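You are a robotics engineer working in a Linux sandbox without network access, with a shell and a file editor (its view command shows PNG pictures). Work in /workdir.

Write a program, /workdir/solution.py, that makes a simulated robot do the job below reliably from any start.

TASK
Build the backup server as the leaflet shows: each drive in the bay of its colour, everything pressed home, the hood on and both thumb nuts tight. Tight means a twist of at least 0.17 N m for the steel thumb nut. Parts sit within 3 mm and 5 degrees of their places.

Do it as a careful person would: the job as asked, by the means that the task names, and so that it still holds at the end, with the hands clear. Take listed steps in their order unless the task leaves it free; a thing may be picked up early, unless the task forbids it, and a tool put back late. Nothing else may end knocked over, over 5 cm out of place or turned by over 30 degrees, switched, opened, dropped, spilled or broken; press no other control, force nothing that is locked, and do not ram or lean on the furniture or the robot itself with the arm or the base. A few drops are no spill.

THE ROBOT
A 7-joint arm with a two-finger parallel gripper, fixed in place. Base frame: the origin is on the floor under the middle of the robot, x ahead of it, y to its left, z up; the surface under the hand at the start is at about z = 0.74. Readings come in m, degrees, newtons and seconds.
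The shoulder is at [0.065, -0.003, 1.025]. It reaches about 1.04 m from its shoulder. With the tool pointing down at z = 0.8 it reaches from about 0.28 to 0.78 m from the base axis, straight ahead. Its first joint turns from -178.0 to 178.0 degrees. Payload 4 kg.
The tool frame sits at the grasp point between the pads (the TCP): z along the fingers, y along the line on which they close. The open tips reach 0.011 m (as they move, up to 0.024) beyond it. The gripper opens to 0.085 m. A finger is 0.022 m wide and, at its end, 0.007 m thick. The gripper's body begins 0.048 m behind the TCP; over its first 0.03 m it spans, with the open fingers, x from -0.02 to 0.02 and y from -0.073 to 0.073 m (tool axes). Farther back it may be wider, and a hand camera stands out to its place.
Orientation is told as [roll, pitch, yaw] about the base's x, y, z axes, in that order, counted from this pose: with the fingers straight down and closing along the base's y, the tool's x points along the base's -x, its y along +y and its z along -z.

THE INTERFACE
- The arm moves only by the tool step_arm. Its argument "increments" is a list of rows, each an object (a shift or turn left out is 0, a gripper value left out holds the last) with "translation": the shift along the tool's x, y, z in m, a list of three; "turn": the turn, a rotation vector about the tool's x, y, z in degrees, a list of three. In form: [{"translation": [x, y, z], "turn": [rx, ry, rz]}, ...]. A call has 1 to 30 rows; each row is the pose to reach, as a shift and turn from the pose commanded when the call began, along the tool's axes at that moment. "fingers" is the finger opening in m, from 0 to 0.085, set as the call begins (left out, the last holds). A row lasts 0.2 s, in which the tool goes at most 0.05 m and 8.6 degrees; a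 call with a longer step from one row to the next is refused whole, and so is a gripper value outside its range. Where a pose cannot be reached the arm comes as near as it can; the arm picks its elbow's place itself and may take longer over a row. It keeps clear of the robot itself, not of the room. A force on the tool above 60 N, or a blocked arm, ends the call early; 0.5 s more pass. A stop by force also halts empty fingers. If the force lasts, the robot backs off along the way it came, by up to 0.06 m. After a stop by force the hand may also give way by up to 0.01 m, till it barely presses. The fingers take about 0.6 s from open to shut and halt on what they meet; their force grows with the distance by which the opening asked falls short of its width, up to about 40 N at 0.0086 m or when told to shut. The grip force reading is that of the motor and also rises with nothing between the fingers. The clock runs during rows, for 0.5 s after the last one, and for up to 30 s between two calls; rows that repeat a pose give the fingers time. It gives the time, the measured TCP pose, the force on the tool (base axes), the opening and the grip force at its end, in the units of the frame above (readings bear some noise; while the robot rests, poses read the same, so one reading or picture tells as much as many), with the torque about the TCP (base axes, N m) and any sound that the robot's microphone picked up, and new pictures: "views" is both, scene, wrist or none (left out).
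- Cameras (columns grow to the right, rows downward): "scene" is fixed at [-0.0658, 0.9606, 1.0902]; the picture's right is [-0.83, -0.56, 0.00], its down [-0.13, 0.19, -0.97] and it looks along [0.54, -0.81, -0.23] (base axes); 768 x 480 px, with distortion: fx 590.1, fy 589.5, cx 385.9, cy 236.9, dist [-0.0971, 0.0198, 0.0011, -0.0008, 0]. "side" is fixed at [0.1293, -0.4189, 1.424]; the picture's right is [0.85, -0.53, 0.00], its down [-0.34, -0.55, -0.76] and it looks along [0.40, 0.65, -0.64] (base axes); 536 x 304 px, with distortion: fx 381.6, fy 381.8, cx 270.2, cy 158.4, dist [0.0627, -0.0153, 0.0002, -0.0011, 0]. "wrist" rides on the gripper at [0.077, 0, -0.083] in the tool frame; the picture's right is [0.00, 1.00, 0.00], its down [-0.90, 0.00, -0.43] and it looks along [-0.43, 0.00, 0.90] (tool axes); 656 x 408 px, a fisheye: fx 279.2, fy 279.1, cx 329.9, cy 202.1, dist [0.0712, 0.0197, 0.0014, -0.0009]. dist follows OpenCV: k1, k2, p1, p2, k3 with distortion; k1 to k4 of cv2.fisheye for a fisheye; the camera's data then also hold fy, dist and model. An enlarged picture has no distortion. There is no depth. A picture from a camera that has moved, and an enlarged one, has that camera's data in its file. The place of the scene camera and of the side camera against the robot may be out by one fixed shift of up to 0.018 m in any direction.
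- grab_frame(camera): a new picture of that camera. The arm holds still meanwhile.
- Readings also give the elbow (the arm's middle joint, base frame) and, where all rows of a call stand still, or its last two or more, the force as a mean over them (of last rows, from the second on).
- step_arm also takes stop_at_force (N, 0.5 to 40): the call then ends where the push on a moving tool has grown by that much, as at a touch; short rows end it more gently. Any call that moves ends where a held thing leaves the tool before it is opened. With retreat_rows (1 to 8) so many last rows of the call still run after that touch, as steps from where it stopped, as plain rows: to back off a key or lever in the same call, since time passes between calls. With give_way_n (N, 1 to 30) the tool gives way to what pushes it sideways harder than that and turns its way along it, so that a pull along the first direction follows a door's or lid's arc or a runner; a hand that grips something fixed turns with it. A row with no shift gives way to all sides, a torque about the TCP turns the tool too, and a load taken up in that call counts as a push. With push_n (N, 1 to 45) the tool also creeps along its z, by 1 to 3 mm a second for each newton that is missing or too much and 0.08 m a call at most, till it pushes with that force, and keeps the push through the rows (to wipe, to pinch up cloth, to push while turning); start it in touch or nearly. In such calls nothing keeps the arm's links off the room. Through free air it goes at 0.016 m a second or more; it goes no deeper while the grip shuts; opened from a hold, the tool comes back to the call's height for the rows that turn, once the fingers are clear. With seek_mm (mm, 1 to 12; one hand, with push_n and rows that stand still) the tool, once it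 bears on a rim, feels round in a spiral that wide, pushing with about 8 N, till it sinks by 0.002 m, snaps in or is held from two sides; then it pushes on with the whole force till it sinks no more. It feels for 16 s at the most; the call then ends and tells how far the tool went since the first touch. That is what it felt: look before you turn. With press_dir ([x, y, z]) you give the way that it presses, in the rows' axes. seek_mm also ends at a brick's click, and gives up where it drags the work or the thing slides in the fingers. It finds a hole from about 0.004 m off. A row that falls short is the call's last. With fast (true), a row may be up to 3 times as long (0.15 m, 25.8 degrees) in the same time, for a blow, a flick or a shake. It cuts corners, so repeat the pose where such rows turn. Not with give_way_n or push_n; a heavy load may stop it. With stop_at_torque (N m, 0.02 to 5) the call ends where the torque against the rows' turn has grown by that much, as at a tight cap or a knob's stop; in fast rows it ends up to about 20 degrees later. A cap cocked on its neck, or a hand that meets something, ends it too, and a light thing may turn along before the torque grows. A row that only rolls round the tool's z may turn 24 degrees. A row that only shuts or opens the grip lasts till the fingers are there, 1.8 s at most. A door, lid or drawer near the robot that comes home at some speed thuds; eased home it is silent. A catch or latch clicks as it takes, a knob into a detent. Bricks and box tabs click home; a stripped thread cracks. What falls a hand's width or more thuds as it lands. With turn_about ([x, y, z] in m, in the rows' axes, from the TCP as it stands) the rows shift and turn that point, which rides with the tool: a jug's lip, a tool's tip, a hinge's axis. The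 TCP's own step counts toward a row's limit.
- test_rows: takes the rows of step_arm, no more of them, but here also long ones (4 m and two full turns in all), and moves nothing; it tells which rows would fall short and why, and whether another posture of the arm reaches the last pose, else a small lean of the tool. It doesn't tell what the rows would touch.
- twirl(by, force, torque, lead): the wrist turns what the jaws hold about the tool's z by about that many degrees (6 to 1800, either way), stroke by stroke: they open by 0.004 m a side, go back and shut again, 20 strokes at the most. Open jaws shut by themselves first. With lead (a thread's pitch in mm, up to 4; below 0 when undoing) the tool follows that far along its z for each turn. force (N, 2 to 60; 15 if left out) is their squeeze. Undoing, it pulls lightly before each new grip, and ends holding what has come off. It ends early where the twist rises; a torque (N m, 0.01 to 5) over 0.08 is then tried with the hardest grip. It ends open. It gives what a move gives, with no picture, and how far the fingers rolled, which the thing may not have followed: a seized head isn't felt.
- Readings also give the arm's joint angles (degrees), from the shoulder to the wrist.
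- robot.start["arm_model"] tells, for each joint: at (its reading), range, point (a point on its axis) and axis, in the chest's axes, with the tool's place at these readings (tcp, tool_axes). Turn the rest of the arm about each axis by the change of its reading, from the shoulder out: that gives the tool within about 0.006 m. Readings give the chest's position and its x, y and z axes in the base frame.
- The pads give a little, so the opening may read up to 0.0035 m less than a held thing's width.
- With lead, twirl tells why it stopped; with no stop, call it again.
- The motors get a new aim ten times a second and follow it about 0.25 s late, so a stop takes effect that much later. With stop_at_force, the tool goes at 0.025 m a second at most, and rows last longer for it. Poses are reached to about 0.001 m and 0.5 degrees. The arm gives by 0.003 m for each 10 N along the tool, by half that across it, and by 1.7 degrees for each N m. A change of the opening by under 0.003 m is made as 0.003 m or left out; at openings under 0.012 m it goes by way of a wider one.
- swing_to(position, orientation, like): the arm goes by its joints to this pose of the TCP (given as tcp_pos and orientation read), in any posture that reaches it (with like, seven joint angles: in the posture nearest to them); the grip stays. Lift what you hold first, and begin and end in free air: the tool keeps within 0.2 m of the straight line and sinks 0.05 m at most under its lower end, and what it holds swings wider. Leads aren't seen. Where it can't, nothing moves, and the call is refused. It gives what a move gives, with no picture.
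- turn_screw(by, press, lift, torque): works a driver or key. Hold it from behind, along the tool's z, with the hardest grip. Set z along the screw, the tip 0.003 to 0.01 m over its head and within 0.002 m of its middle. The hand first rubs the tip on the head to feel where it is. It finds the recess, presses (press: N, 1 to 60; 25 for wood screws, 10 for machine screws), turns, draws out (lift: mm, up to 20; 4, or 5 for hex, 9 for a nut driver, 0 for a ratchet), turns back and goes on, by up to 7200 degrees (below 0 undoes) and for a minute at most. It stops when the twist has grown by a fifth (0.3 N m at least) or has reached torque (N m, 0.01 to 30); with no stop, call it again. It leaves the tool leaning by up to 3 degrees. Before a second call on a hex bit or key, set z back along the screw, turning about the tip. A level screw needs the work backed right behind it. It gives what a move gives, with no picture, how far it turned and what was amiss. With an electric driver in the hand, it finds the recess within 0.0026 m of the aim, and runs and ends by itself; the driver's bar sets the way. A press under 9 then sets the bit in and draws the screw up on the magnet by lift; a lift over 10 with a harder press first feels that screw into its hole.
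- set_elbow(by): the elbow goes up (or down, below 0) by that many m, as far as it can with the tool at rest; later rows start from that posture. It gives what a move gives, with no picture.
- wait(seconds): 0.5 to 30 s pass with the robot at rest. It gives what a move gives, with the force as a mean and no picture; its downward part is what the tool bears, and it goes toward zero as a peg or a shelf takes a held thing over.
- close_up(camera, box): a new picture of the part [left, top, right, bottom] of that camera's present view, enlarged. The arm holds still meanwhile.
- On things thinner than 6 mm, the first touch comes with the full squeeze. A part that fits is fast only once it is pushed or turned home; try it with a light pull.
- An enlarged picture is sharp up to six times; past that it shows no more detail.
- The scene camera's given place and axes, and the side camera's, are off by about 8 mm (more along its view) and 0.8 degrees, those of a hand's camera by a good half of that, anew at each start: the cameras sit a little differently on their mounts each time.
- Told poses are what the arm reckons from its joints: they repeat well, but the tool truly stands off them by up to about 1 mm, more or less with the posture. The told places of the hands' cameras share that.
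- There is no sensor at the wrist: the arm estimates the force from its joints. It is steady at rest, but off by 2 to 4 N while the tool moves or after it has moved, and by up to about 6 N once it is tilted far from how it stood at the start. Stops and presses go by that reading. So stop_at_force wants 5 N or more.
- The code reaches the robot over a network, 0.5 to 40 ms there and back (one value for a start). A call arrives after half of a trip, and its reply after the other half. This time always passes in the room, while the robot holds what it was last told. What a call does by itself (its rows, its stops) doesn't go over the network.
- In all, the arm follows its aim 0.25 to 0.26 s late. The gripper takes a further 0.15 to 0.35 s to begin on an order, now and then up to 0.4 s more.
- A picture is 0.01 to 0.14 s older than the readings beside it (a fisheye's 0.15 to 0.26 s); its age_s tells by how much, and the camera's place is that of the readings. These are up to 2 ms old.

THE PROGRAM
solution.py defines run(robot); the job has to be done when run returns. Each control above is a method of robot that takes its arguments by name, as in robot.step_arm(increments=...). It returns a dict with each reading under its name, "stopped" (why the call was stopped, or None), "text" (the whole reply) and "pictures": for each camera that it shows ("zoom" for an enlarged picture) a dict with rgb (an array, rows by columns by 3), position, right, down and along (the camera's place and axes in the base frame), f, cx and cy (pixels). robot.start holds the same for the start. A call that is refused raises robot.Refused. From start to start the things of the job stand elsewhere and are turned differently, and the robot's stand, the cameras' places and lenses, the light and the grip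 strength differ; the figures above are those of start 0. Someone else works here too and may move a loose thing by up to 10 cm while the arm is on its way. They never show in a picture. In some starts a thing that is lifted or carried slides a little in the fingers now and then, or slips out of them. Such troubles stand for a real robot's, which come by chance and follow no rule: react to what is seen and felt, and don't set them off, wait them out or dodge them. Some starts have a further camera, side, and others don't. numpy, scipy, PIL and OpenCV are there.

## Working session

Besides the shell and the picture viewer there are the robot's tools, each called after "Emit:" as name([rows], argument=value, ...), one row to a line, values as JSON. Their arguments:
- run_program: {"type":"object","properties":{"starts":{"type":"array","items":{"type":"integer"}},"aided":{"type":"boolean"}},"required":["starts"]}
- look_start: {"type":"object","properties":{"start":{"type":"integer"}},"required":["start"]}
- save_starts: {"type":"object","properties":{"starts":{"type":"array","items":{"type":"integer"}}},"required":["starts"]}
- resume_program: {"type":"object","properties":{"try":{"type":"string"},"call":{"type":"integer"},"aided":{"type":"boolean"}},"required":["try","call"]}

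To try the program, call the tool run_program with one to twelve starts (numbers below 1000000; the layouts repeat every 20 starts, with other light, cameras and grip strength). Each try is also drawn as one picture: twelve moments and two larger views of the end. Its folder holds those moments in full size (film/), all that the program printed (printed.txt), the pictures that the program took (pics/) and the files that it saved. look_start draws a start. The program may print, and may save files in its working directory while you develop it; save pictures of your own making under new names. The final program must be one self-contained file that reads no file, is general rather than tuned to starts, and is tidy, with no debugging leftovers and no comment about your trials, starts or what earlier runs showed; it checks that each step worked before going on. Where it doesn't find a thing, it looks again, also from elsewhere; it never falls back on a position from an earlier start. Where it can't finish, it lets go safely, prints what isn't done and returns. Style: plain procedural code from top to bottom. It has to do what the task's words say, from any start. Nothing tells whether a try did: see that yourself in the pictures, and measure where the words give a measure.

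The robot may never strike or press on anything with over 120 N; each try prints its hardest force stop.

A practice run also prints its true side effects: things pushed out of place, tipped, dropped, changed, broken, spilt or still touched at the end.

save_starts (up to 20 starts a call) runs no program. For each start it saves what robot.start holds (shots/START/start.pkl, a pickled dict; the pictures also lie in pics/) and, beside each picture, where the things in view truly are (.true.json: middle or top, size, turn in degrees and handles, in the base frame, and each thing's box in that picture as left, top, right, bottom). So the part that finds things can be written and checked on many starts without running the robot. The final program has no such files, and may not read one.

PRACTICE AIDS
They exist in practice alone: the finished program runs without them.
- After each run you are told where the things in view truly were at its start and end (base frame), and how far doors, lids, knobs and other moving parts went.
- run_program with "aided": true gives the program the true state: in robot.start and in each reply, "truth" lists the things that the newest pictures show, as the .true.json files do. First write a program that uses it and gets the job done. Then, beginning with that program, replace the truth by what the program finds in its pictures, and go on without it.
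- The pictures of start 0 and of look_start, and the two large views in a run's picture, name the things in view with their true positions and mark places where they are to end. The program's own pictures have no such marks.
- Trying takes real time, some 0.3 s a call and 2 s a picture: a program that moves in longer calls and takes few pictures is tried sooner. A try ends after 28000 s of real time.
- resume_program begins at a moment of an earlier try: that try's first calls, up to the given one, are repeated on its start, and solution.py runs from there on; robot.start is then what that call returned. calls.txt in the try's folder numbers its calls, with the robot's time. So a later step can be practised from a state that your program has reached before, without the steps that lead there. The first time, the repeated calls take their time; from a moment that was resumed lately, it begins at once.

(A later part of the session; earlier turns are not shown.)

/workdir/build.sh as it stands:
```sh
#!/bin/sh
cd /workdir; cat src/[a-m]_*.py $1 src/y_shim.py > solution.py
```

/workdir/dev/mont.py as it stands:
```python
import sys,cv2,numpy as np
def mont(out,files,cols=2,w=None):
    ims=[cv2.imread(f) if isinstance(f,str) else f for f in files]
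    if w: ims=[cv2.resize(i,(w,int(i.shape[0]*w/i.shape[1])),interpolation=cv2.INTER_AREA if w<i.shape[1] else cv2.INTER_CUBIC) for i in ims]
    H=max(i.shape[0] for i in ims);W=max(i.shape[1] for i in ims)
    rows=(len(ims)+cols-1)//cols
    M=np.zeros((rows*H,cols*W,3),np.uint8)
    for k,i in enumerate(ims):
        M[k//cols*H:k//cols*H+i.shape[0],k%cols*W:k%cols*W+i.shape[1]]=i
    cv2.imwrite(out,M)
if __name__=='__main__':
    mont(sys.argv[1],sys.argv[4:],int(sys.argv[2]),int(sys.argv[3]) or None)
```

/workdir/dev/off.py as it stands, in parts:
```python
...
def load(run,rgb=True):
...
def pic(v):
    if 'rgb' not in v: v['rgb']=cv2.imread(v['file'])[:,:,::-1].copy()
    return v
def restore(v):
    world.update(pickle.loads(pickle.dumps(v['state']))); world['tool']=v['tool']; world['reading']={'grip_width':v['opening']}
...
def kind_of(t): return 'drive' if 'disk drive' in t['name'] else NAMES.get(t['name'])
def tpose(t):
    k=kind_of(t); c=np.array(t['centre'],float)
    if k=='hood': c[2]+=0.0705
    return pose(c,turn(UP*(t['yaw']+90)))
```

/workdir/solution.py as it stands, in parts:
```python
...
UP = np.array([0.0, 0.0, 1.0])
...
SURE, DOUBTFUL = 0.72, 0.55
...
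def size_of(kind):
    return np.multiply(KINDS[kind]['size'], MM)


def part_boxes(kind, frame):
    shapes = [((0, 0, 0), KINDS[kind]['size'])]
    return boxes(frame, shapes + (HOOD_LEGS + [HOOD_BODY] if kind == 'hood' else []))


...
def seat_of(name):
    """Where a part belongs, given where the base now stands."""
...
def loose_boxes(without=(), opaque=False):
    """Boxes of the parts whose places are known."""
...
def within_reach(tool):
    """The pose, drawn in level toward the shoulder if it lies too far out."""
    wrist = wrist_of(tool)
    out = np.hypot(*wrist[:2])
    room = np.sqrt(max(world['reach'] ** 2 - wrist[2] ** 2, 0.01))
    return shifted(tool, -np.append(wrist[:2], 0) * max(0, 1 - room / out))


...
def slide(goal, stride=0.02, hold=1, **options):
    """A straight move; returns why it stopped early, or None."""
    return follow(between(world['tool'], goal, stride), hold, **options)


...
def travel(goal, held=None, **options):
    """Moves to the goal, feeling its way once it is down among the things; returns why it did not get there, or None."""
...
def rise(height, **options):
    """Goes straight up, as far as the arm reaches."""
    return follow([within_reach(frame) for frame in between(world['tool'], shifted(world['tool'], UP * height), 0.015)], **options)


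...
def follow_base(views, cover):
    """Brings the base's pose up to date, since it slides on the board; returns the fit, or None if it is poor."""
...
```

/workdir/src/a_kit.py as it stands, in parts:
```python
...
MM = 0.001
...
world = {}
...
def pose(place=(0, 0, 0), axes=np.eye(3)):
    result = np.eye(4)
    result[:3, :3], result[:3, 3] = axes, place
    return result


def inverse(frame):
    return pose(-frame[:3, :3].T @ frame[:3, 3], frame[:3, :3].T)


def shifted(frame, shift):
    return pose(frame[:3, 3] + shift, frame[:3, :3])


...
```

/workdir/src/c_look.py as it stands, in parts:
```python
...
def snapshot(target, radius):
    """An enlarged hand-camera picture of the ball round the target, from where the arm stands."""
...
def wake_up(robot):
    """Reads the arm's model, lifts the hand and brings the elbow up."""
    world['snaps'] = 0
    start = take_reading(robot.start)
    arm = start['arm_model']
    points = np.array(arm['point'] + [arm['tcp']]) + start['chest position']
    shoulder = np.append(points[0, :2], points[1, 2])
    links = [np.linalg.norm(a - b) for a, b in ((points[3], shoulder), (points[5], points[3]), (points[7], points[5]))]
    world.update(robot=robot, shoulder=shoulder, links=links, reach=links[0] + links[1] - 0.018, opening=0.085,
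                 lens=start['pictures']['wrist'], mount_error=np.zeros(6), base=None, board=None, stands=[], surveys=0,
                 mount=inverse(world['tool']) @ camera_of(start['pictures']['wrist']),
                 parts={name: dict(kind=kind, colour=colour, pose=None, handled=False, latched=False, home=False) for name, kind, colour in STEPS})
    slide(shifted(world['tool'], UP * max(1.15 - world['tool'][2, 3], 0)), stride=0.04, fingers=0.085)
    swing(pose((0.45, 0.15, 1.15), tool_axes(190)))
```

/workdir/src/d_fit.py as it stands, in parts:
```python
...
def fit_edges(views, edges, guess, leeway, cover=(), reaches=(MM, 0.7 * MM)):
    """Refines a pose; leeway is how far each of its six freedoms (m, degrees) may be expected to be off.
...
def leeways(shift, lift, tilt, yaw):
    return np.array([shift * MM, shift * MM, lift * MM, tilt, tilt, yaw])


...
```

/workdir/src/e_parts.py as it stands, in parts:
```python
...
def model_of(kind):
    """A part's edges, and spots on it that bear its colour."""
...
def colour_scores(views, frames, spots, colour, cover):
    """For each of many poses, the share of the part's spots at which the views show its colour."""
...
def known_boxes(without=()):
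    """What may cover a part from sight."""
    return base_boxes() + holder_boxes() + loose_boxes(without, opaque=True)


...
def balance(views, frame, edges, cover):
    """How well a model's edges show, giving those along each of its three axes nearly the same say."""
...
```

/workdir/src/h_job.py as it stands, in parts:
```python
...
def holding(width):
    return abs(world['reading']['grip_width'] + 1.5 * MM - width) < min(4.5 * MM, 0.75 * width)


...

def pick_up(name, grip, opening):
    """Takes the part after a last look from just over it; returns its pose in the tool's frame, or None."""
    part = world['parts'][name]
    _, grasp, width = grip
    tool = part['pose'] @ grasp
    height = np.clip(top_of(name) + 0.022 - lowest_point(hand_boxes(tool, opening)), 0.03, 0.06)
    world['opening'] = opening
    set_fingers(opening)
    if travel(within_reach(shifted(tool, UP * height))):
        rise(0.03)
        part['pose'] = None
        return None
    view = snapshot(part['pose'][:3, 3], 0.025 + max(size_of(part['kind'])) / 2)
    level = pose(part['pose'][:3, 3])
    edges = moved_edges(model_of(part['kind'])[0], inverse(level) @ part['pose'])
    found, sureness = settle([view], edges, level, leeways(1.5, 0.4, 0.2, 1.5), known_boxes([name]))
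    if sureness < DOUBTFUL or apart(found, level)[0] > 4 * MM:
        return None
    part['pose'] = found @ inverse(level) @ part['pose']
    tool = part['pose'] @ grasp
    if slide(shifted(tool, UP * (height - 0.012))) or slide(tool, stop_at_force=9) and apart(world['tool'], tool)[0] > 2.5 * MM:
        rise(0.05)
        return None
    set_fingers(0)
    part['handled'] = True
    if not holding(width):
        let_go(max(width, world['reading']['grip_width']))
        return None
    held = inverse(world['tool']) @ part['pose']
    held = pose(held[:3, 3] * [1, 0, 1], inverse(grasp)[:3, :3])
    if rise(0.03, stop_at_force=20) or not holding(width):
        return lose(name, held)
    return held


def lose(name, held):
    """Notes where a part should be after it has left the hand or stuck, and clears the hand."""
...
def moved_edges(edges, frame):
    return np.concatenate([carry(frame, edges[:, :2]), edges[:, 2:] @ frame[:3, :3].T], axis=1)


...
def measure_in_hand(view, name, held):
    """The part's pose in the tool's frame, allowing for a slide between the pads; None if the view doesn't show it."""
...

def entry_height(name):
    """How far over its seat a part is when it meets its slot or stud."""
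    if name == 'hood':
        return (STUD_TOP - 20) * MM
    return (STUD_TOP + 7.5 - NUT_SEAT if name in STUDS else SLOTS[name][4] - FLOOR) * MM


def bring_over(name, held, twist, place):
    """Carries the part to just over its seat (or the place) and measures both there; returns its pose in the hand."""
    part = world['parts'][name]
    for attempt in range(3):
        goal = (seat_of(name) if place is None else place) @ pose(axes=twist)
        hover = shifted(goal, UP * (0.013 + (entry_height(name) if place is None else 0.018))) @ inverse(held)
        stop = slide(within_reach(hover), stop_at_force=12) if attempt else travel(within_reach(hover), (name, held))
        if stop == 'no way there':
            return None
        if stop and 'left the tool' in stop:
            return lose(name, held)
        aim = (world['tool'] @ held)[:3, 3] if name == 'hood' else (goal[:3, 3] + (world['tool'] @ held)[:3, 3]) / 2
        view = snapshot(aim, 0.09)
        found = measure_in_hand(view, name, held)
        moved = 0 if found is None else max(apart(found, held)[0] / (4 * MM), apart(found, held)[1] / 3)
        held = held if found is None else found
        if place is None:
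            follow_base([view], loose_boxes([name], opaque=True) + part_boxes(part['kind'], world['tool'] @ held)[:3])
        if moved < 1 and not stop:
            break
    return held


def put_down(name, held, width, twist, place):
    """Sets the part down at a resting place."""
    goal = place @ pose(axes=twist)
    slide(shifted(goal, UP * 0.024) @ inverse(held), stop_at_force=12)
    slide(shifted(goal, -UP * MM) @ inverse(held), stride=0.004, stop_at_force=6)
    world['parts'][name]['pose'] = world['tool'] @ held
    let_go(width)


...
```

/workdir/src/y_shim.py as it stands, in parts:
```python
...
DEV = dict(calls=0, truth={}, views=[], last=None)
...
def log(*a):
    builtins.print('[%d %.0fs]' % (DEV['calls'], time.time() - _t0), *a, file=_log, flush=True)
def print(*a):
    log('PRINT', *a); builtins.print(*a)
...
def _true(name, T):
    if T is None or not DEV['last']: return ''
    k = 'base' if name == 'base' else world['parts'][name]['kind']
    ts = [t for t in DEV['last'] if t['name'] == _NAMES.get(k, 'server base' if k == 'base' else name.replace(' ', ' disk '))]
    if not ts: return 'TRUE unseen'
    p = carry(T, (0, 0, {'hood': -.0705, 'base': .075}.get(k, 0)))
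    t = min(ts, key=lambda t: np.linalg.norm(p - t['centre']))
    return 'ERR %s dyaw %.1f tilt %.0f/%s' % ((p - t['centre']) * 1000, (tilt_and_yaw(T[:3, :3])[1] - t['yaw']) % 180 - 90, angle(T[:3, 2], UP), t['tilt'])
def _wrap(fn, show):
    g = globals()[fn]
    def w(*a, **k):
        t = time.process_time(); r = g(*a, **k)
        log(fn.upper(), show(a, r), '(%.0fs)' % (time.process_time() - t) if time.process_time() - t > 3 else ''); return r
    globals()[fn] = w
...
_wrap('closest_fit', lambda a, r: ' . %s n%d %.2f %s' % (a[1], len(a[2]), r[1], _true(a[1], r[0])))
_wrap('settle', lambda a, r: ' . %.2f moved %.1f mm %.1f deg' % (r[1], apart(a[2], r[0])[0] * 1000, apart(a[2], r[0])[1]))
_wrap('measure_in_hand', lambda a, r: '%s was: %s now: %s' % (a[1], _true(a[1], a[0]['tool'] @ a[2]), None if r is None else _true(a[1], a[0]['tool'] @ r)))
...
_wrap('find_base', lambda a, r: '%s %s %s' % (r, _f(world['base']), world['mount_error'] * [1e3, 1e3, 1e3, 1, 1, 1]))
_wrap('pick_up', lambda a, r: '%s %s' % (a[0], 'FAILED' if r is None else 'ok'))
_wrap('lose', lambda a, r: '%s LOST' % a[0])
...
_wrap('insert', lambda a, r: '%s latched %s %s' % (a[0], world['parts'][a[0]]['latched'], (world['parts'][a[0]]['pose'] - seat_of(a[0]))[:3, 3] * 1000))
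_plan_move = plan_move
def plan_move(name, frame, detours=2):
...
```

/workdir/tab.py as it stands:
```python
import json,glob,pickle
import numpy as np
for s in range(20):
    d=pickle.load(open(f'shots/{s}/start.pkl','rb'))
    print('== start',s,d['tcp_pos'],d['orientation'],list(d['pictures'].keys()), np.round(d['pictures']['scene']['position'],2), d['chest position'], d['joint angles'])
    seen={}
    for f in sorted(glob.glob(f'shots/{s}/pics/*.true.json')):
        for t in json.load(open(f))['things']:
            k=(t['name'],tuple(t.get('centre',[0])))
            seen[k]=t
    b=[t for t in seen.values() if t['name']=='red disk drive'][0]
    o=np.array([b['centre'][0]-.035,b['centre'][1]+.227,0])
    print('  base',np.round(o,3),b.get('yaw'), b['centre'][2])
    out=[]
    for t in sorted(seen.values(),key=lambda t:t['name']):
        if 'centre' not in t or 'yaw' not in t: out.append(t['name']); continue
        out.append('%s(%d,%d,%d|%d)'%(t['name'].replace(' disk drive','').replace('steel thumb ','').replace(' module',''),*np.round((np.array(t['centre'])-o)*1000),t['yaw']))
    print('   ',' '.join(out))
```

```bash
cd /workdir && sed -n '/INSTALL hood/,$p' runs/018_start43/log.txt | grep -v -E "PIC |CLOSEST" | cut -c1-230 | sed -e 's/J \[[^]]*\]//' | head -48
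```

```text
[496 1217s] === INSTALL hood
[497 1219s]    step_ increme=8 fingers=0.085 t1048 [ 511.8  548.8 1018. ] [-0.8, 33.3, 177.0] F [0.6, 2.5, -1.3] w85.3   
[499 1221s]    step_ increme=10 fingers=0.085 t1051 [ 608.3  502.2 1033.6] [-15.4, 21.8, -158.9] F [1.6, 2.2, -1.6] w85.3   
[500 1223s] RECOGNISE hood 0.73 [616.  545.5 894.9] y-85.5 t[0. 0.] ERR [ 1.  -0.5 -0.6] dyaw -0.5 tilt 0/0 
[500 1223s] PLAN hood ('cost 0.8', '[607.6 544.9 904.6] y-175.5 t[  2.3 -29.9]', 'w 16 open 30', 'twist 0', 'None') 0s
[501 1225s]    step_ increme=2 fingers=0.03 t1054 [ 609.   501.9 1033.9] [-15.3, 21.8, -158.9] F [1.5, 2.5, -2.8] w29.7   
[502 1226s]    step_ increme=8 t1056 [607.3 545.  949.7] [-0.1, 30.2, -175.3] F [1.5, 1.4, 0.0] w29.7   
[503 1227s] SETTLE  . 0.92 moved 0.7 mm 0.1 deg 
[504 1227s]    step_ increme=2 t1057 [606.5 543.9 936.4] [0.1, 30.0, -175.7] F [-1.1, 2.4, -0.8] w29.7   
[505 1229s]    step_ increme=3 stop_at=9.0 t1059 [607.5 544.9 904.5] [0.1, 30.0, -175.7] F [2.1, 1.4, -2.0] w29.7   
[506 1230s]    step_ increme=2 fingers=0.0 t1060 [607.3 545.  904.2] [0.1, 30.0, -175.3] F [1.6, 1.2, -1.7] w15.9   
[507 1233s]    step_ increme=4 stop_at=20.0 t1062 [606.9 545.5 934.6] [-0.2, 29.9, -175.4] F [1.3, 0.6, -4.1] w15.9   
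[507 1233s] PICK_UP hood ok 
[508 1238s]    step_ increme=18 t1066 [ 558.8  220.7 1067.5] [0.2, 30.0, -90.2] F [-0.3, 0.2, -3.9] w15.9   
[509 1239s] SETTLE  . 0.82 moved 1.5 mm 0.7 deg 
[509 1239s] SETTLE  . 0.91 moved 11.4 mm 9.3 deg 
[509 1239s] MEASURE_IN_HAND hood was: ERR [ 0.1 -0.1 -0.7] dyaw -0.3 tilt 0/0 now: ERR [  0.4  -6.4 -10.1] dyaw -0.5 tilt 9/0 
[509 1239s] FOLLOW_BASE None  
[510 1240s]    step_ increme=3 stop_at=12.0 t1068 [ 559.9  213.2 1075.4] [-0.2, 39.3, -90.5] F [3.3, 1.6, -4.1] w15.9   
[511 1241s] SETTLE  . 0.97 moved 0.6 mm 0.4 deg 
[511 1241s] SETTLE  . 0.91 moved 10.1 mm 6.1 deg 
[511 1241s] MEASURE_IN_HAND hood was: ERR [  0.1  -4.5 -11.7] dyaw -0.5 tilt 0/9 now: ERR [  0.9  -4.3 -11.4] dyaw -0.8 tilt 0/9 
[511 1241s] FOLLOW_BASE None  
[512 1243s]    step_ increme=2 stop_at=12.0 t1069 [ 559.   213.7 1066.9] [-0.3, 39.2, -89.9] F [2.9, 2.1, -6.1] w15.9   
[513 1249s]    step_ increme=30 stop_at=7.0 t1072 [ 558.7  214.9 1018. ] [0.1, 39.6, -89.2] F [0.8, 4.9, -4.4] w15.9  stopped in row 14: the force on the tool changed by as much as was ask 
[514 1264s]    step_ increme=10 push_n=8.0 seek_mm=4.0 t1078 [560.  227.4 990.3] [-2.4, 33.8, -88.6] F [3.2, 2.9, -4.4] w15.9  stopped in row 10: it sank and bears again, or is held from two sides; 
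[515 1270s]    step_ increme=10 push_n=40.0 give_wa=2.0 t1081 [559.2 247.9 966.6] [-2.7, 34.7, -88.9] F [-3.0, 5.8, 33.9] w15.9   
[516 1273s]    step_ increme=6 push_n=2.0 give_wa=2.0 t1083 [558.5 248.6 967.8] [-3.2, 33.0, -89.3] F [3.4, 6.4, -3.1] w15.9   
[517 1276s]    step_ increme=2 fingers=0.022 t1084 [558.4 246.4 967.1] [-3.4, 32.5, -89.4] F [1.3, 2.8, 0.9] w22.7   
[518 1280s]    step_ increme=4 stop_at=12.0 t1086 [ 557.9  247.1 1007.2] [-3.4, 32.5, -89.4] F [1.7, 2.6, -0.6] w22.4   
[518 1280s] INSERT hood latched False [-2.  33.7 33.9] 
[519 1281s]    step_ increme=6 fingers=0.085 t1088 [ 507.9  207.6 1092. ] [20.5, 12.2, -83.8] F [0.8, 0.2, -3.1] w84.8   
[521 1284s]    step_ increme=14 fingers=0.085 t1091 [ 566.1  231.8 1107. ] [-10.9, -3.3, -146.9] F [3.6, 0.7, -0.7] w84.8   
[522 1288s] RECOGNISE hood 0.58 [585.7 278.3 800. ] y-88.8 t[-10.5  12.8] ERR [   9.2  -13.4 -135.6] dyaw -88.8 tilt 17/17 (3s)
[522 1288s] PLAN hood None 0s
[523 1292s]    step_ increme=11 fingers=0.085 t1098 [ 528.   564.3 1044.7] [-18.1, 9.9, 174.5] F [0.7, 1.0, -2.6] w84.8   
[525 1294s]    step_ increme=6 fingers=0.085 t1099 [ 425.7  508.4 1055.1] [-6.0, 29.6, 177.0] F [-0.2, 2.7, -1.0] w84.8   
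[527 1296s]    step_ increme=6 fingers=0.085 t1101 [ 529.9  396.9 1057.1] [-3.0, 10.4, 179.2] F [0.5, 1.7, -2.0] w84.8   
[529 1298s]    step_ increme=6 fingers=0.085 t1103 [ 424.7  285.7 1057.4] [-1.2, 29.2, 179.5] F [0.3, 1.2, -0.5] w84.8   
[531 1300s]    step_ increme=6 fingers=0.085 t1105 [ 529.5  173.6 1057.5] [1.1, 10.7, -179.6] F [2.0, 2.2, 0.3] w84.8   
[533 1302s]    step_ increme=6 fingers=0.085 t1106 [ 423.9   63.5 1056.3] [3.3, 29.1, -178.8] F [0.5, 2.3, -1.4] w84.8   
[535 1303s]    step_ increme=6 fingers=0.085 t1108 [ 529.3  -49.5 1057.2] [5.2, 10.5, -178.3] F [0.0, 1.8, -2.5] w84.8   
[537 1305s]    step_ increme=6 fingers=0.085 t1110 [ 423.8 -159.8 1055.1] [8.4, 29.4, -176.2] F [0.6, 2.1, -2.4] w84.8   
[538 1317s] TAKE_STOCK hood:[562 299] near n:[446 200] far nu:[330 365] stands 9 (11s)
[539 1329s]    step_ increme=14 fingers=0.085 t1126 [ 458.1  297.8 1048.1] [1.0, 33.2, -177.8] F [-1.4, 3.2, -1.8] w84.8   
[541 1331s]    step_ increme=7 fingers=0.085 t1128 [ 561.4  296.8 1086.7] [-0.8, -6.2, -178.1] F [2.5, 1.2, -0.9] w84.8   
[542 1335s] RECOGNISE hood 0.62 [567.5 297.2 924.9] y-174.4 t[0. 0.] ERR [  6.5  18.2 -13.6] dyaw 5.6 tilt 0/17 (3s)
[542 1336s] PLAN hood ('cost 0.1', '[567.5 297.2 936.9] y-84.4 t[0. 0.]', 'w 16 open 30', 'twist 0', 'None') 0s
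```

```bash
cd /workdir/dev && cat > v2.py <<'EOF'
from off import *
rng=np.random.default_rng(0)
for run in sys.argv[1:]:
    V=load(run,rgb=False)
    for k,v in enumerate(V):
        if v['tag'][0]!='pick_up': continue
        pic(v); restore(v)
        name=[n for n,p in world['parts'].items() if not p['home']][0]
        part=world['parts'][name]; kind=part['kind']
        ts=[t for t in v['truth'] if kind_of(t)==kind]
        if not ts: continue
        err=min(np.linalg.norm(tpose(t)[:3,3]-part['pose'][:3,3]) for t in ts)
        cover=known_boxes([name])
        def sc(P):
            level=pose(P[:3,3]); edges=moved_edges(model_of(kind)[0],inverse(level)@P)
            fr,share=fit_edges([v],edges,level,leeways(.7,.5,.2,.7),cover,(1.2*MM,.7*MM))
            fr=fr@inverse(level)@P
            e,spots=model_of(kind)
            return share,1.5*balance([v],fr,e,cover),colour_scores([v],fr[None],spots,part['colour'],cover)[0]
        a=sc(part['pose'])
        b=np.array([sc(shifted(part['pose'],np.array([np.cos(t),np.sin(t),0])*d)) for t,d in zip(rng.uniform(0,6.3,8),rng.uniform(.008,.04,8))])
        print(run[-7:],k,name,'err %.1f'%(err*1e3),np.round(a,2),'moved max',np.round(b.max(0),2),'mean',np.round(b.mean(0),2))
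        del v['rgb']
        for kk in list(v):
            if kk not in ('tag','state','truth'): v.pop(kk)
EOF
python v2.py ../runs/018_start{0,21,43,44}
```

```text
_start0 16 far memory err 0.9 [1.   0.97 0.6 ] moved max [0.46 0.41 0.41] mean [0.23 0.16 0.05]
_start0 24 far memory err 35.2 [0.11 0.07 0.79] moved max [0.7  0.41 0.64] mean [0.33 0.17 0.32]
_start0 29 far memory err 37.3 [0.2  0.14 0.83] moved max [0.53 0.43 0.69] mean [0.33 0.27 0.34]
_start0 32 far memory err 38.0 [0.58 0.45 0.53] moved max [0.74 0.54 0.75] mean [0.51 0.32 0.44]
_start0 35 far memory err 9.8 [0.89 0.65 0.48] moved max [0.51 0.35 0.73] mean [0.34 0.14 0.32]
_start0 43 near memory err 0.8 [1.   0.97 0.48] moved max [0.93 0.73 0.27] mean [0.45 0.31 0.03]
_start0 50 boot stick err 0.9 [0.68 0.56 0.83] moved max [0.35 0.2  0.03] mean [0.15 0.03 0.  ]
_start0 67 boot stick err 0.9 [0.87 0.92 0.73] moved max [0.24 0.17 0.17] mean [ 0.16 -0.01  0.02]
start21 16 far memory err 0.3 [0.94 0.93 0.57] moved max [0.43 0.26 0.  ] mean [0.21 0.08 0.  ]
start21 22 near memory err 0.4 [1.   0.96 0.53] moved max [0.46 0.28 0.  ] mean [0.3  0.13 0.  ]
start21 28 boot stick err 0.5 [0.71 0.69 0.83] moved max [0.29 0.08 0.21] mean [ 0.11 -0.01  0.05]
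start21 44 boot stick err 0.7 [0.77 0.72 0.83] moved max [0.3  0.23 0.34] mean [0.16 0.02 0.16]
start21 48 boot stick err 1.4 [0.78 0.78 0.79] moved max [0.42 0.2  0.44] mean [0.15 0.03 0.17]
start21 52 boot stick err 1.0 [0.68 0.64 0.83] moved max [0.34 0.18 0.35] mean [0.16 0.04 0.07]
start21 59 boot stick err 1.0 [0.51 0.4  0.83] moved max [0.34 0.25 0.11] mean [0.17 0.06 0.02]
start43 16 far memory err 1.1 [1.   0.79 0.59] moved max [0.86 0.55 0.03] mean [0.18 0.11 0.  ]
start43 24 far memory err 1.5 [0.94 0.91 0.76] moved max [0.78 0.5  0.63] mean [0.38 0.23 0.31]
start43 32 far memory err 2.1 [0.94 0.89 0.74] moved max [0.67 0.49 0.5 ] mean [0.34 0.13 0.32]
start43 38 near memory err 0.8 [0.94 0.9  0.38] moved max [0.59 0.36 0.  ] mean [0.17 0.11 0.  ]
start43 44 boot stick err 0.8 [0.67 0.62 0.83] moved max [0.19 0.09 0.27] mean [ 0.05 -0.03  0.05]
start43 52 boot stick err 0.7 [0.71 0.6  0.83] moved max [0.27 0.19 0.36] mean [ 0.15 -0.01  0.07]
start43 69 boot stick err 0.9 [0.88 0.85 0.73] moved max [0.35 0.24 0.53] mean [0.15 0.05 0.08]
start43 75 boot stick err 1.3 [0.69 0.75 0.79] moved max [0.36 0.25 0.71] mean [0.17 0.09 0.21]
start43 81 heat sink err 1.6 [0.99 0.88 0.67] moved max [0.76 0.63 0.6 ] mean [0.49 0.16 0.41]
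start43 88 fan err 1.1 [0.91 0.78 0.69] moved max [0.61 0.4  0.56] mean [0.13 0.02 0.4 ]
start43 94 filter err 0.4 [1.   0.98 0.72] moved max [0.62 0.3  0.54] mean [0.2  0.07 0.12]
start43 100 filter err 1.0 [0.99 0.6  0.75] moved max [0.46 0.38 0.55] mean [0.18 0.13 0.1 ]
start43 106 blue drive err 0.8 [0.93 0.78 0.77] moved max [0.26 0.15 0.61] mean [0.15 0.06 0.18]
start43 112 green drive err 0.9 [0.94 0.75 0.35] moved max [0.2  0.09 0.24] mean [0.11 0.04 0.1 ]
start43 118 yellow drive err 0.8 [0.93 0.85 0.78] moved max [0.26 0.13 0.67] mean [0.14 0.02 0.2 ]
start43 124 orange drive err 0.7 [0.93 0.85 0.57] moved max [0.36 0.29 0.5 ] mean [0.12 0.03 0.18]
start43 130 red drive err 0.7 [0.93 0.76 0.6 ] moved max [0.24 0.21 0.47] mean [0.11 0.04 0.16]
start43 136 hood err 1.3 [0.83 0.91 0.72] moved max [0.5  0.34 0.58] mean [0.25 0.14 0.19]
start43 151 hood err 23.6 [0.34 0.19 0.5 ] moved max [0.38 0.27 0.62] mean [0.24 0.08 0.25]
start44 16 far memory err 1.9 [1.   0.98 0.57] moved max [0.91 0.65 0.35] mean [0.41 0.21 0.05]
start44 22 near memory err 2.0 [0.94 0.9  0.53] moved max [0.52 0.41 0.  ] mean [0.2  0.12 0.  ]
start44 28 boot stick err 2.5 [0.74 0.73 0.83] moved max [0.27 0.12 0.28] mean [ 0.1  -0.    0.03]
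start44 34 heat sink err 2.0 [1.   0.91 0.61] moved max [0.56 0.45 0.4 ] mean [0.46 0.15 0.2 ]
start44 37 heat sink err 2.1 [1.   0.9  0.64] moved max [0.72 0.3  0.46] mean [0.47 0.05 0.26]
start44 40 heat sink err 2.0 [1.   0.91 0.62] moved max [0.75 0.23 0.37] mean [0.48 0.05 0.24]
start44 43 heat sink err 2.3 [1.   0.92 0.63] moved max [0.61 0.29 0.38] mean [0.39 0.11 0.24]
start44 46 heat sink err 2.1 [1.   0.89 0.63] moved max [0.66 0.21 0.45] mean [0.41 0.03 0.31]
start44 49 heat sink err 1.8 [0.66 0.28 0.42] moved max [0.52 0.18 0.38] mean [0.38 0.04 0.26]
start44 52 heat sink err 1.8 [1.   0.91 0.62] moved max [0.67 0.36 0.52] mean [0.43 0.13 0.21]
start44 55 heat sink err 2.2 [0.69 0.17 0.41] moved max [0.58 0.19 0.48] mean [ 0.38 -0.06  0.2 ]
```

```bash
cd /workdir && python - <<'EOF'
import re
p='src/h_job.py'; s=open(p).read()
old=s[s.index("    view = snapshot(part['pose'][:3, 3], 0.025"):s.index("    tool = part['pose'] @ grasp\n    if slide(")]
new='''    if not still_there(name):
        return None
'''
s=s.replace(old,new).replace("    tool = part['pose'] @ grasp\n    if slide(","    if slide(")
s=s.replace('''def pick_up(name, grip, opening):''','''def still_there(name):
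    """A last look from just over a part; less will do where a new search has found it at the same place."""
    part = world['parts'][name]
    view = snapshot(part['pose'][:3, 3], 0.025 + max(size_of(part['kind'])) / 2)
    edges, cover = model_of(part['kind'])[0], known_boxes([name])
    found, share = fit_edges([view], edges, part['pose'], np.array([0.7 * MM] * 3 + [0.4] * 3), cover, (1.2 * MM, 0.7 * MM))
    again = np.linalg.norm(part['pose'][:3, 3] - part['checked']) < 3 * MM
    part['checked'] = part['pose'][:3, 3]
    return (share + 1.5 * balance([view], found, edges, cover)) / 2 > (0.3 if again else DOUBTFUL)


def pick_up(name, grip, opening):''')
s=s.replace('''    if rise(0.03, stop_at_force=20) or not holding(width):''','''    look_in_hand(name, held)
    if rise(0.03, stop_at_force=20) or not holding(width):''')
s=s.replace('''def entry_height(name):''','''def look_in_hand(name, held):
    return snapshot((world['tool'] @ held)[:3, 3], 0.012 + np.linalg.norm(size_of(world['parts'][name]['kind'])) / 2)


def entry_height(name):''')
old=s[s.index("    for attempt in range(3):\n        goal = (seat_of"):s.index("def put_down")]
new='''    goal = (seat_of(name) if place is None else place) @ pose(axes=twist)
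    hover = shifted(goal, UP * (0.013 + (entry_height(name) if place is None else 0.018))) @ inverse(held)
    stop = travel(within_reach(shifted(hover, UP * 0.02)), (name, held))
    if stop == 'no way there':
        return None
    if stop and 'left the tool' in stop:
        return lose(name, held)
    look_in_hand(name, held)
    stop = slide(within_reach(hover), stop_at_force=12)
    if stop and 'left the tool' in stop:
        return lose(name, held)
    measure_in_hand(look_in_hand(name, held), name, held)
    if place is None and name != 'hood':
        view = snapshot((goal[:3, 3] + (world['tool'] @ held)[:3, 3]) / 2, 0.09)
        follow_base([view], loose_boxes([name], opaque=True) + part_boxes(part['kind'], world['tool'] @ held)[:3])
    return held


'''
s=s.replace(old,new)
open(p,'w').write(s)
p='src/c_look.py'; s=open(p).read()
s=s.replace("pose=None, handled=False,","pose=None, checked=np.zeros(3), handled=False,")
open(p,'w').write(s)
p='src/y_shim.py'; s=open(p).read()
s=s.replace("_wrap('settle'","#_wrap('settle'")
s=s.replace("_wrap('pick_up',","_wrap('still_there', lambda a, r: '%s %s %s' % (a[0], r, _true(a[0], world['parts'][a[0]]['pose'])))\n_wrap('pick_up',")
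s=s.replace("_plan_move = plan_move","""_lih = look_in_hand
def look_in_hand(name, held):
    v = _lih(name, held); DEV['views'][-1].update(name=name, held=held); log('IN_HAND', name, _true(name, world['tool'] @ held)); return v
_plan_move = plan_move""")
open(p,'w').write(s)
EOF
./build.sh; python -c "import ast;ast.parse(open('solution.py').read())"; python tab.py | head -30
```

```text
== start 0 [0.2645, 0.3763, 1.0043] [0.0, 0.0, 0.0] ['scene', 'wrist', 'side'] [-0.07  0.96  1.09] [-0.0001, 0.0001, 1.0248] [60.0, 18.6, -1.7, 91.9, 0.6, 69.5, 118.1]
  base [0.51 0.23 0.  ] -90.0 0.798
    blue(35,-274,798|-90) blue work board(-50,0,753|-90) boot stick(-110,-335,770|-90) clear server hood(20,283,825|-90) cooling fan(-128,-12,778|-86) dust filter(-110,-265,785|-90) green(35,-180,798|-90) heat sink(-93,307,764|-14) memory(-125,220,763|-90) memory(-175,220,763|-90) orange(35,-368,798|-90) red(35,-227,798|-90) server base(0,0,823|-90) nut(-116,46,755|-66) nut(-48,-263,755|-135) yellow(35,-321,798|-90)
== start 1 [0.4557, -0.0638, 1.0621] [0.0, 0.0, 0.0] ['scene', 'wrist', 'side'] [ 0.02 -0.55  1.11] [0.0001, -0.0001, 1.0248] [118.4, -45.2, 78.7, 90.5, 44.6, 97.6, 143.3]
  base [0.61 0.13 0.  ] -90.0 0.798
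    blue(35,-274,798|-90) blue work board(-50,0,753|-90) boot stick(-110,-335,770|-90) clear server hood(20,283,825|-90) cooling fan(-46,-216,778|-34) dust filter(-110,-265,785|-90) green(35,-180,798|-90) heat sink(-104,334,764|-64) memory(-125,220,763|-90) memory(-175,220,763|-90) orange(35,-368,798|-90) red(35,-227,798|-90) server base(0,0,823|-90) nut(-226,-20,749|-41) nut(-168,-95,755|100) yellow(35,-321,798|-90)
== start 2 [0.4353, -0.1467, 1.0612] [0.0, 0.0, -0.1] ['scene', 'wrist', 'side'] [-0.18 -0.7   1.27] [-0.0001, -0.0001, 1.0248] [-2.8, 13.4, 24.1, 89.3, -5.5, 78.6, -152.6]
  base [0.56 0.28 0.  ] -90.0 0.798
    blue(35,-274,798|-90) boot stick(-110,-335,770|-90) clear server hood(20,283,825|-90) cooling fan(-161,-148,778|4) dust filter(-110,-265,785|-90) duster green(35,-180,798|-90) heat sink(-140,330,764|-90) memory(-125,220,763|-90) memory(-175,220,763|-90) orange(35,-368,798|-90) red(35,-227,798|-90) nut(-213,88,755|28) nut(-45,-228,755|37) yellow(35,-321,798|-90)
== start 3 [0.3955, 0.1593, 1.0525] [-0.1, 0.0, -0.1] ['scene', 'wrist', 'side'] [ 0.16 -0.54  1.15] [-0.0001, -0.0, 1.0248] [-9.8, 13.3, -43.8, 94.1, 9.5, 76.4, 144.5]
  base [0.56 0.23 0.  ] -90.0 0.798
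    blue(35,-274,798|-90) blue work board(-50,0,753|-90) boot stick(-110,-335,770|-90) clear server hood(55,316,825|-175) cooling fan(-158,-108,778|36) dust filter(-110,-265,785|-90) green(35,-180,798|-90) heat sink(-133,294,764|-101) memory(-125,220,763|-90) memory(-175,220,763|-90) orange(35,-368,798|-90) red(35,-227,798|-90) server base(0,0,823|-90) nut(-230,135,747|-170) nut(-114,-29,755|-43) yellow(35,-321,798|-90)
== start 4 [0.4522, 0.0825, 1.0643] [0.0, 0.0, 0.0] ['scene', 'wrist', 'side'] [ 0.16 -0.52  1.11] [-0.0, -0.0, 1.0249] [-32.3, 24.3, -65.5, 87.1, 22.2, 82.8, 145.9]
  base [0.56 0.28 0.  ] -90.0 0.798
    blue(35,-274,798|-90) blue work board(-50,0,753|-90) boot stick(-110,-335,770|-90) clear server hood(20,283,825|-90) cooling fan(-171,-108,778|161) dust filter(-110,-265,785|-90) green(35,-180,798|-90) heat sink(-104,323,764|-101) memory(-125,220,763|-90) memory(-175,220,763|-90) orange(35,-368,798|-90) red(35,-227,798|-90) server base(0,0,823|-90) nut(-228,254,747|-25) nut(-53,-219,755|44) yellow(35,-321,798|-90)
== start 5 [0.3288, 0.3367, 1.109] [0.1, 0.0, 0.0] ['scene', 'wrist', 'side'] [ 0.09 -0.73  1.37] [0.0001, -0.0001, 1.0248] [58.6, 15.9, 10.4, 76.2, -2.9, 88.1, 131.5]
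  base [0.56 0.33 0.  ] -90.0 0.798
    blue(35,-274,798|-90) blue work board(-50,0,753|-90) boot stick(-110,-335,770|-90) clear server hood(20,283,825|-90) cooling fan(-55,-162,778|83) dust filter(-110,-265,785|-90) green(35,-180,798|-90) heat sink(-137,120,764|75) memory(-125,220,763|-90) memory(-175,220,763|-90) orange(35,-368,798|-90) red(35,-227,798|-90) server base(0,0,823|-90) nut(-225,-53,749|149) nut(-149,-82,755|38) yellow(35,-321,798|-90)
== start 6 [0.4598, -0.0067, 1.0973] [0.1, 0.0, -0.1] ['scene', 'wrist', 'side'] [-0.01  0.96  1.15] [-0.0001, 0.0, 1.0248] [-47.4, 26.0, -72.7, 82.0, 24.8, 89.7, 156.3]
  base [0.61 0.23 0.  ] -90.0 0.798
    blue(35,-274,798|-90) blue work board(-50,0,753|-90) boot stick(-110,-335,770|-90) clear server hood(-26,308,825|88) cooling fan(-150,-137,778|164) dust filter(-110,-265,785|-90) green(35,-180,798|-90) heat sink(-140,330,764|-90) memory(-125,220,763|-90) memory(-175,220,763|-90) orange(35,-368,798|-90) red(35,-227,798|-90) server base(0,0,823|-90) nut(-226,-43,749|154) nut(-168,-1,755|-80) yellow(35,-321,798|-90)
== start 7 [0.4554, 0.0646, 1.1019] [0.0, 0.0, 0.1] ['scene', 'wrist', 'side'] [-0.05 -0.4   1.18] [0.0001, 0.0001, 1.0247] [-33.0, 21.6, -62.3, 81.3, 19.1, 88.4, 152.0]
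  base [0.51 0.28 0.  ] -90.0 0.798
    blue(35,-274,798|-90) blue work board(-50,0,753|-90) boot stick(-110,-335,770|-90) clear server hood(20,283,825|-90) cooling fan(-171,-183,778|28) dust filter(-110,-265,785|-90) green(35,-180,798|-90) heat sink(-118,304,764|50) memory(-125,220,763|-90) memory(-175,220,763|-90) orange(35,-368,798|-90) red(35,-227,798|-90) server base(0,0,823|-90) nut(-198,-5,755|158) nut(-177,-112,755|-143) yellow(35,-321,798|-90)
== start 8 [0.2115, 0.4082, 1.0438] [0.0, -0.1, -0.1] ['scene', 'wrist', 'side'] [-0.04 -0.78  1.38] [-0.0001, 0.0001, 1.0248] [67.7, 18.0, -2.5, 85.3, 0.9, 76.7, 109.6]
  base [0.56 0.23 0.  ] -90.0 0.798
    blue(35,-274,798|-90) boot stick(-110,-335,770|-90) clear server hood(20,283,825|-90) cooling fan(-174,-48,778|-154) dust filter(-110,-265,785|-90) green(35,-180,798|-90) heat sink(-119,291,764|12) memory(-125,220,763|-90) memory(-175,220,763|-90) orange(35,-368,798|-90) red(35,-227,798|-90) nut(-202,302,755|-109) nut(-54,-159,755|-42) yellow(35,-321,798|-90)
== start 9 [0.2256, 0.4005, 1.0871] [0.0, 0.0, 0.0] ['scene', 'wrist', 'side'] [ 0.03 -0.4   1.12] [0.0002, 0.0001, 1.025] [65.4, 16.7, -2.7, 79.0, 0.8, 84.3, 111.9]
  base [0.71 0.28 0.  ] -90.0 0.798
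    blue(35,-274,798|-90) boot stick(-110,-335,770|-90) clear server hood(30,330,825|-175) cooling fan(-127,-108,778|-163) dust filter(-110,-265,785|-90) green(35,-180,798|-90) heat sink(-140,330,764|-90) memory(-125,220,763|-90) memory(-175,220,763|-90) orange(35,-368,798|-90) red(35,-227,798|-90) nut(-190,12,755|51) nut(-60,-229,755|-36) yellow(35,-321,798|-90)Exception ignored on flushing sys.stdout:
BrokenPipeError: [Errno 32] Broken pipe
```

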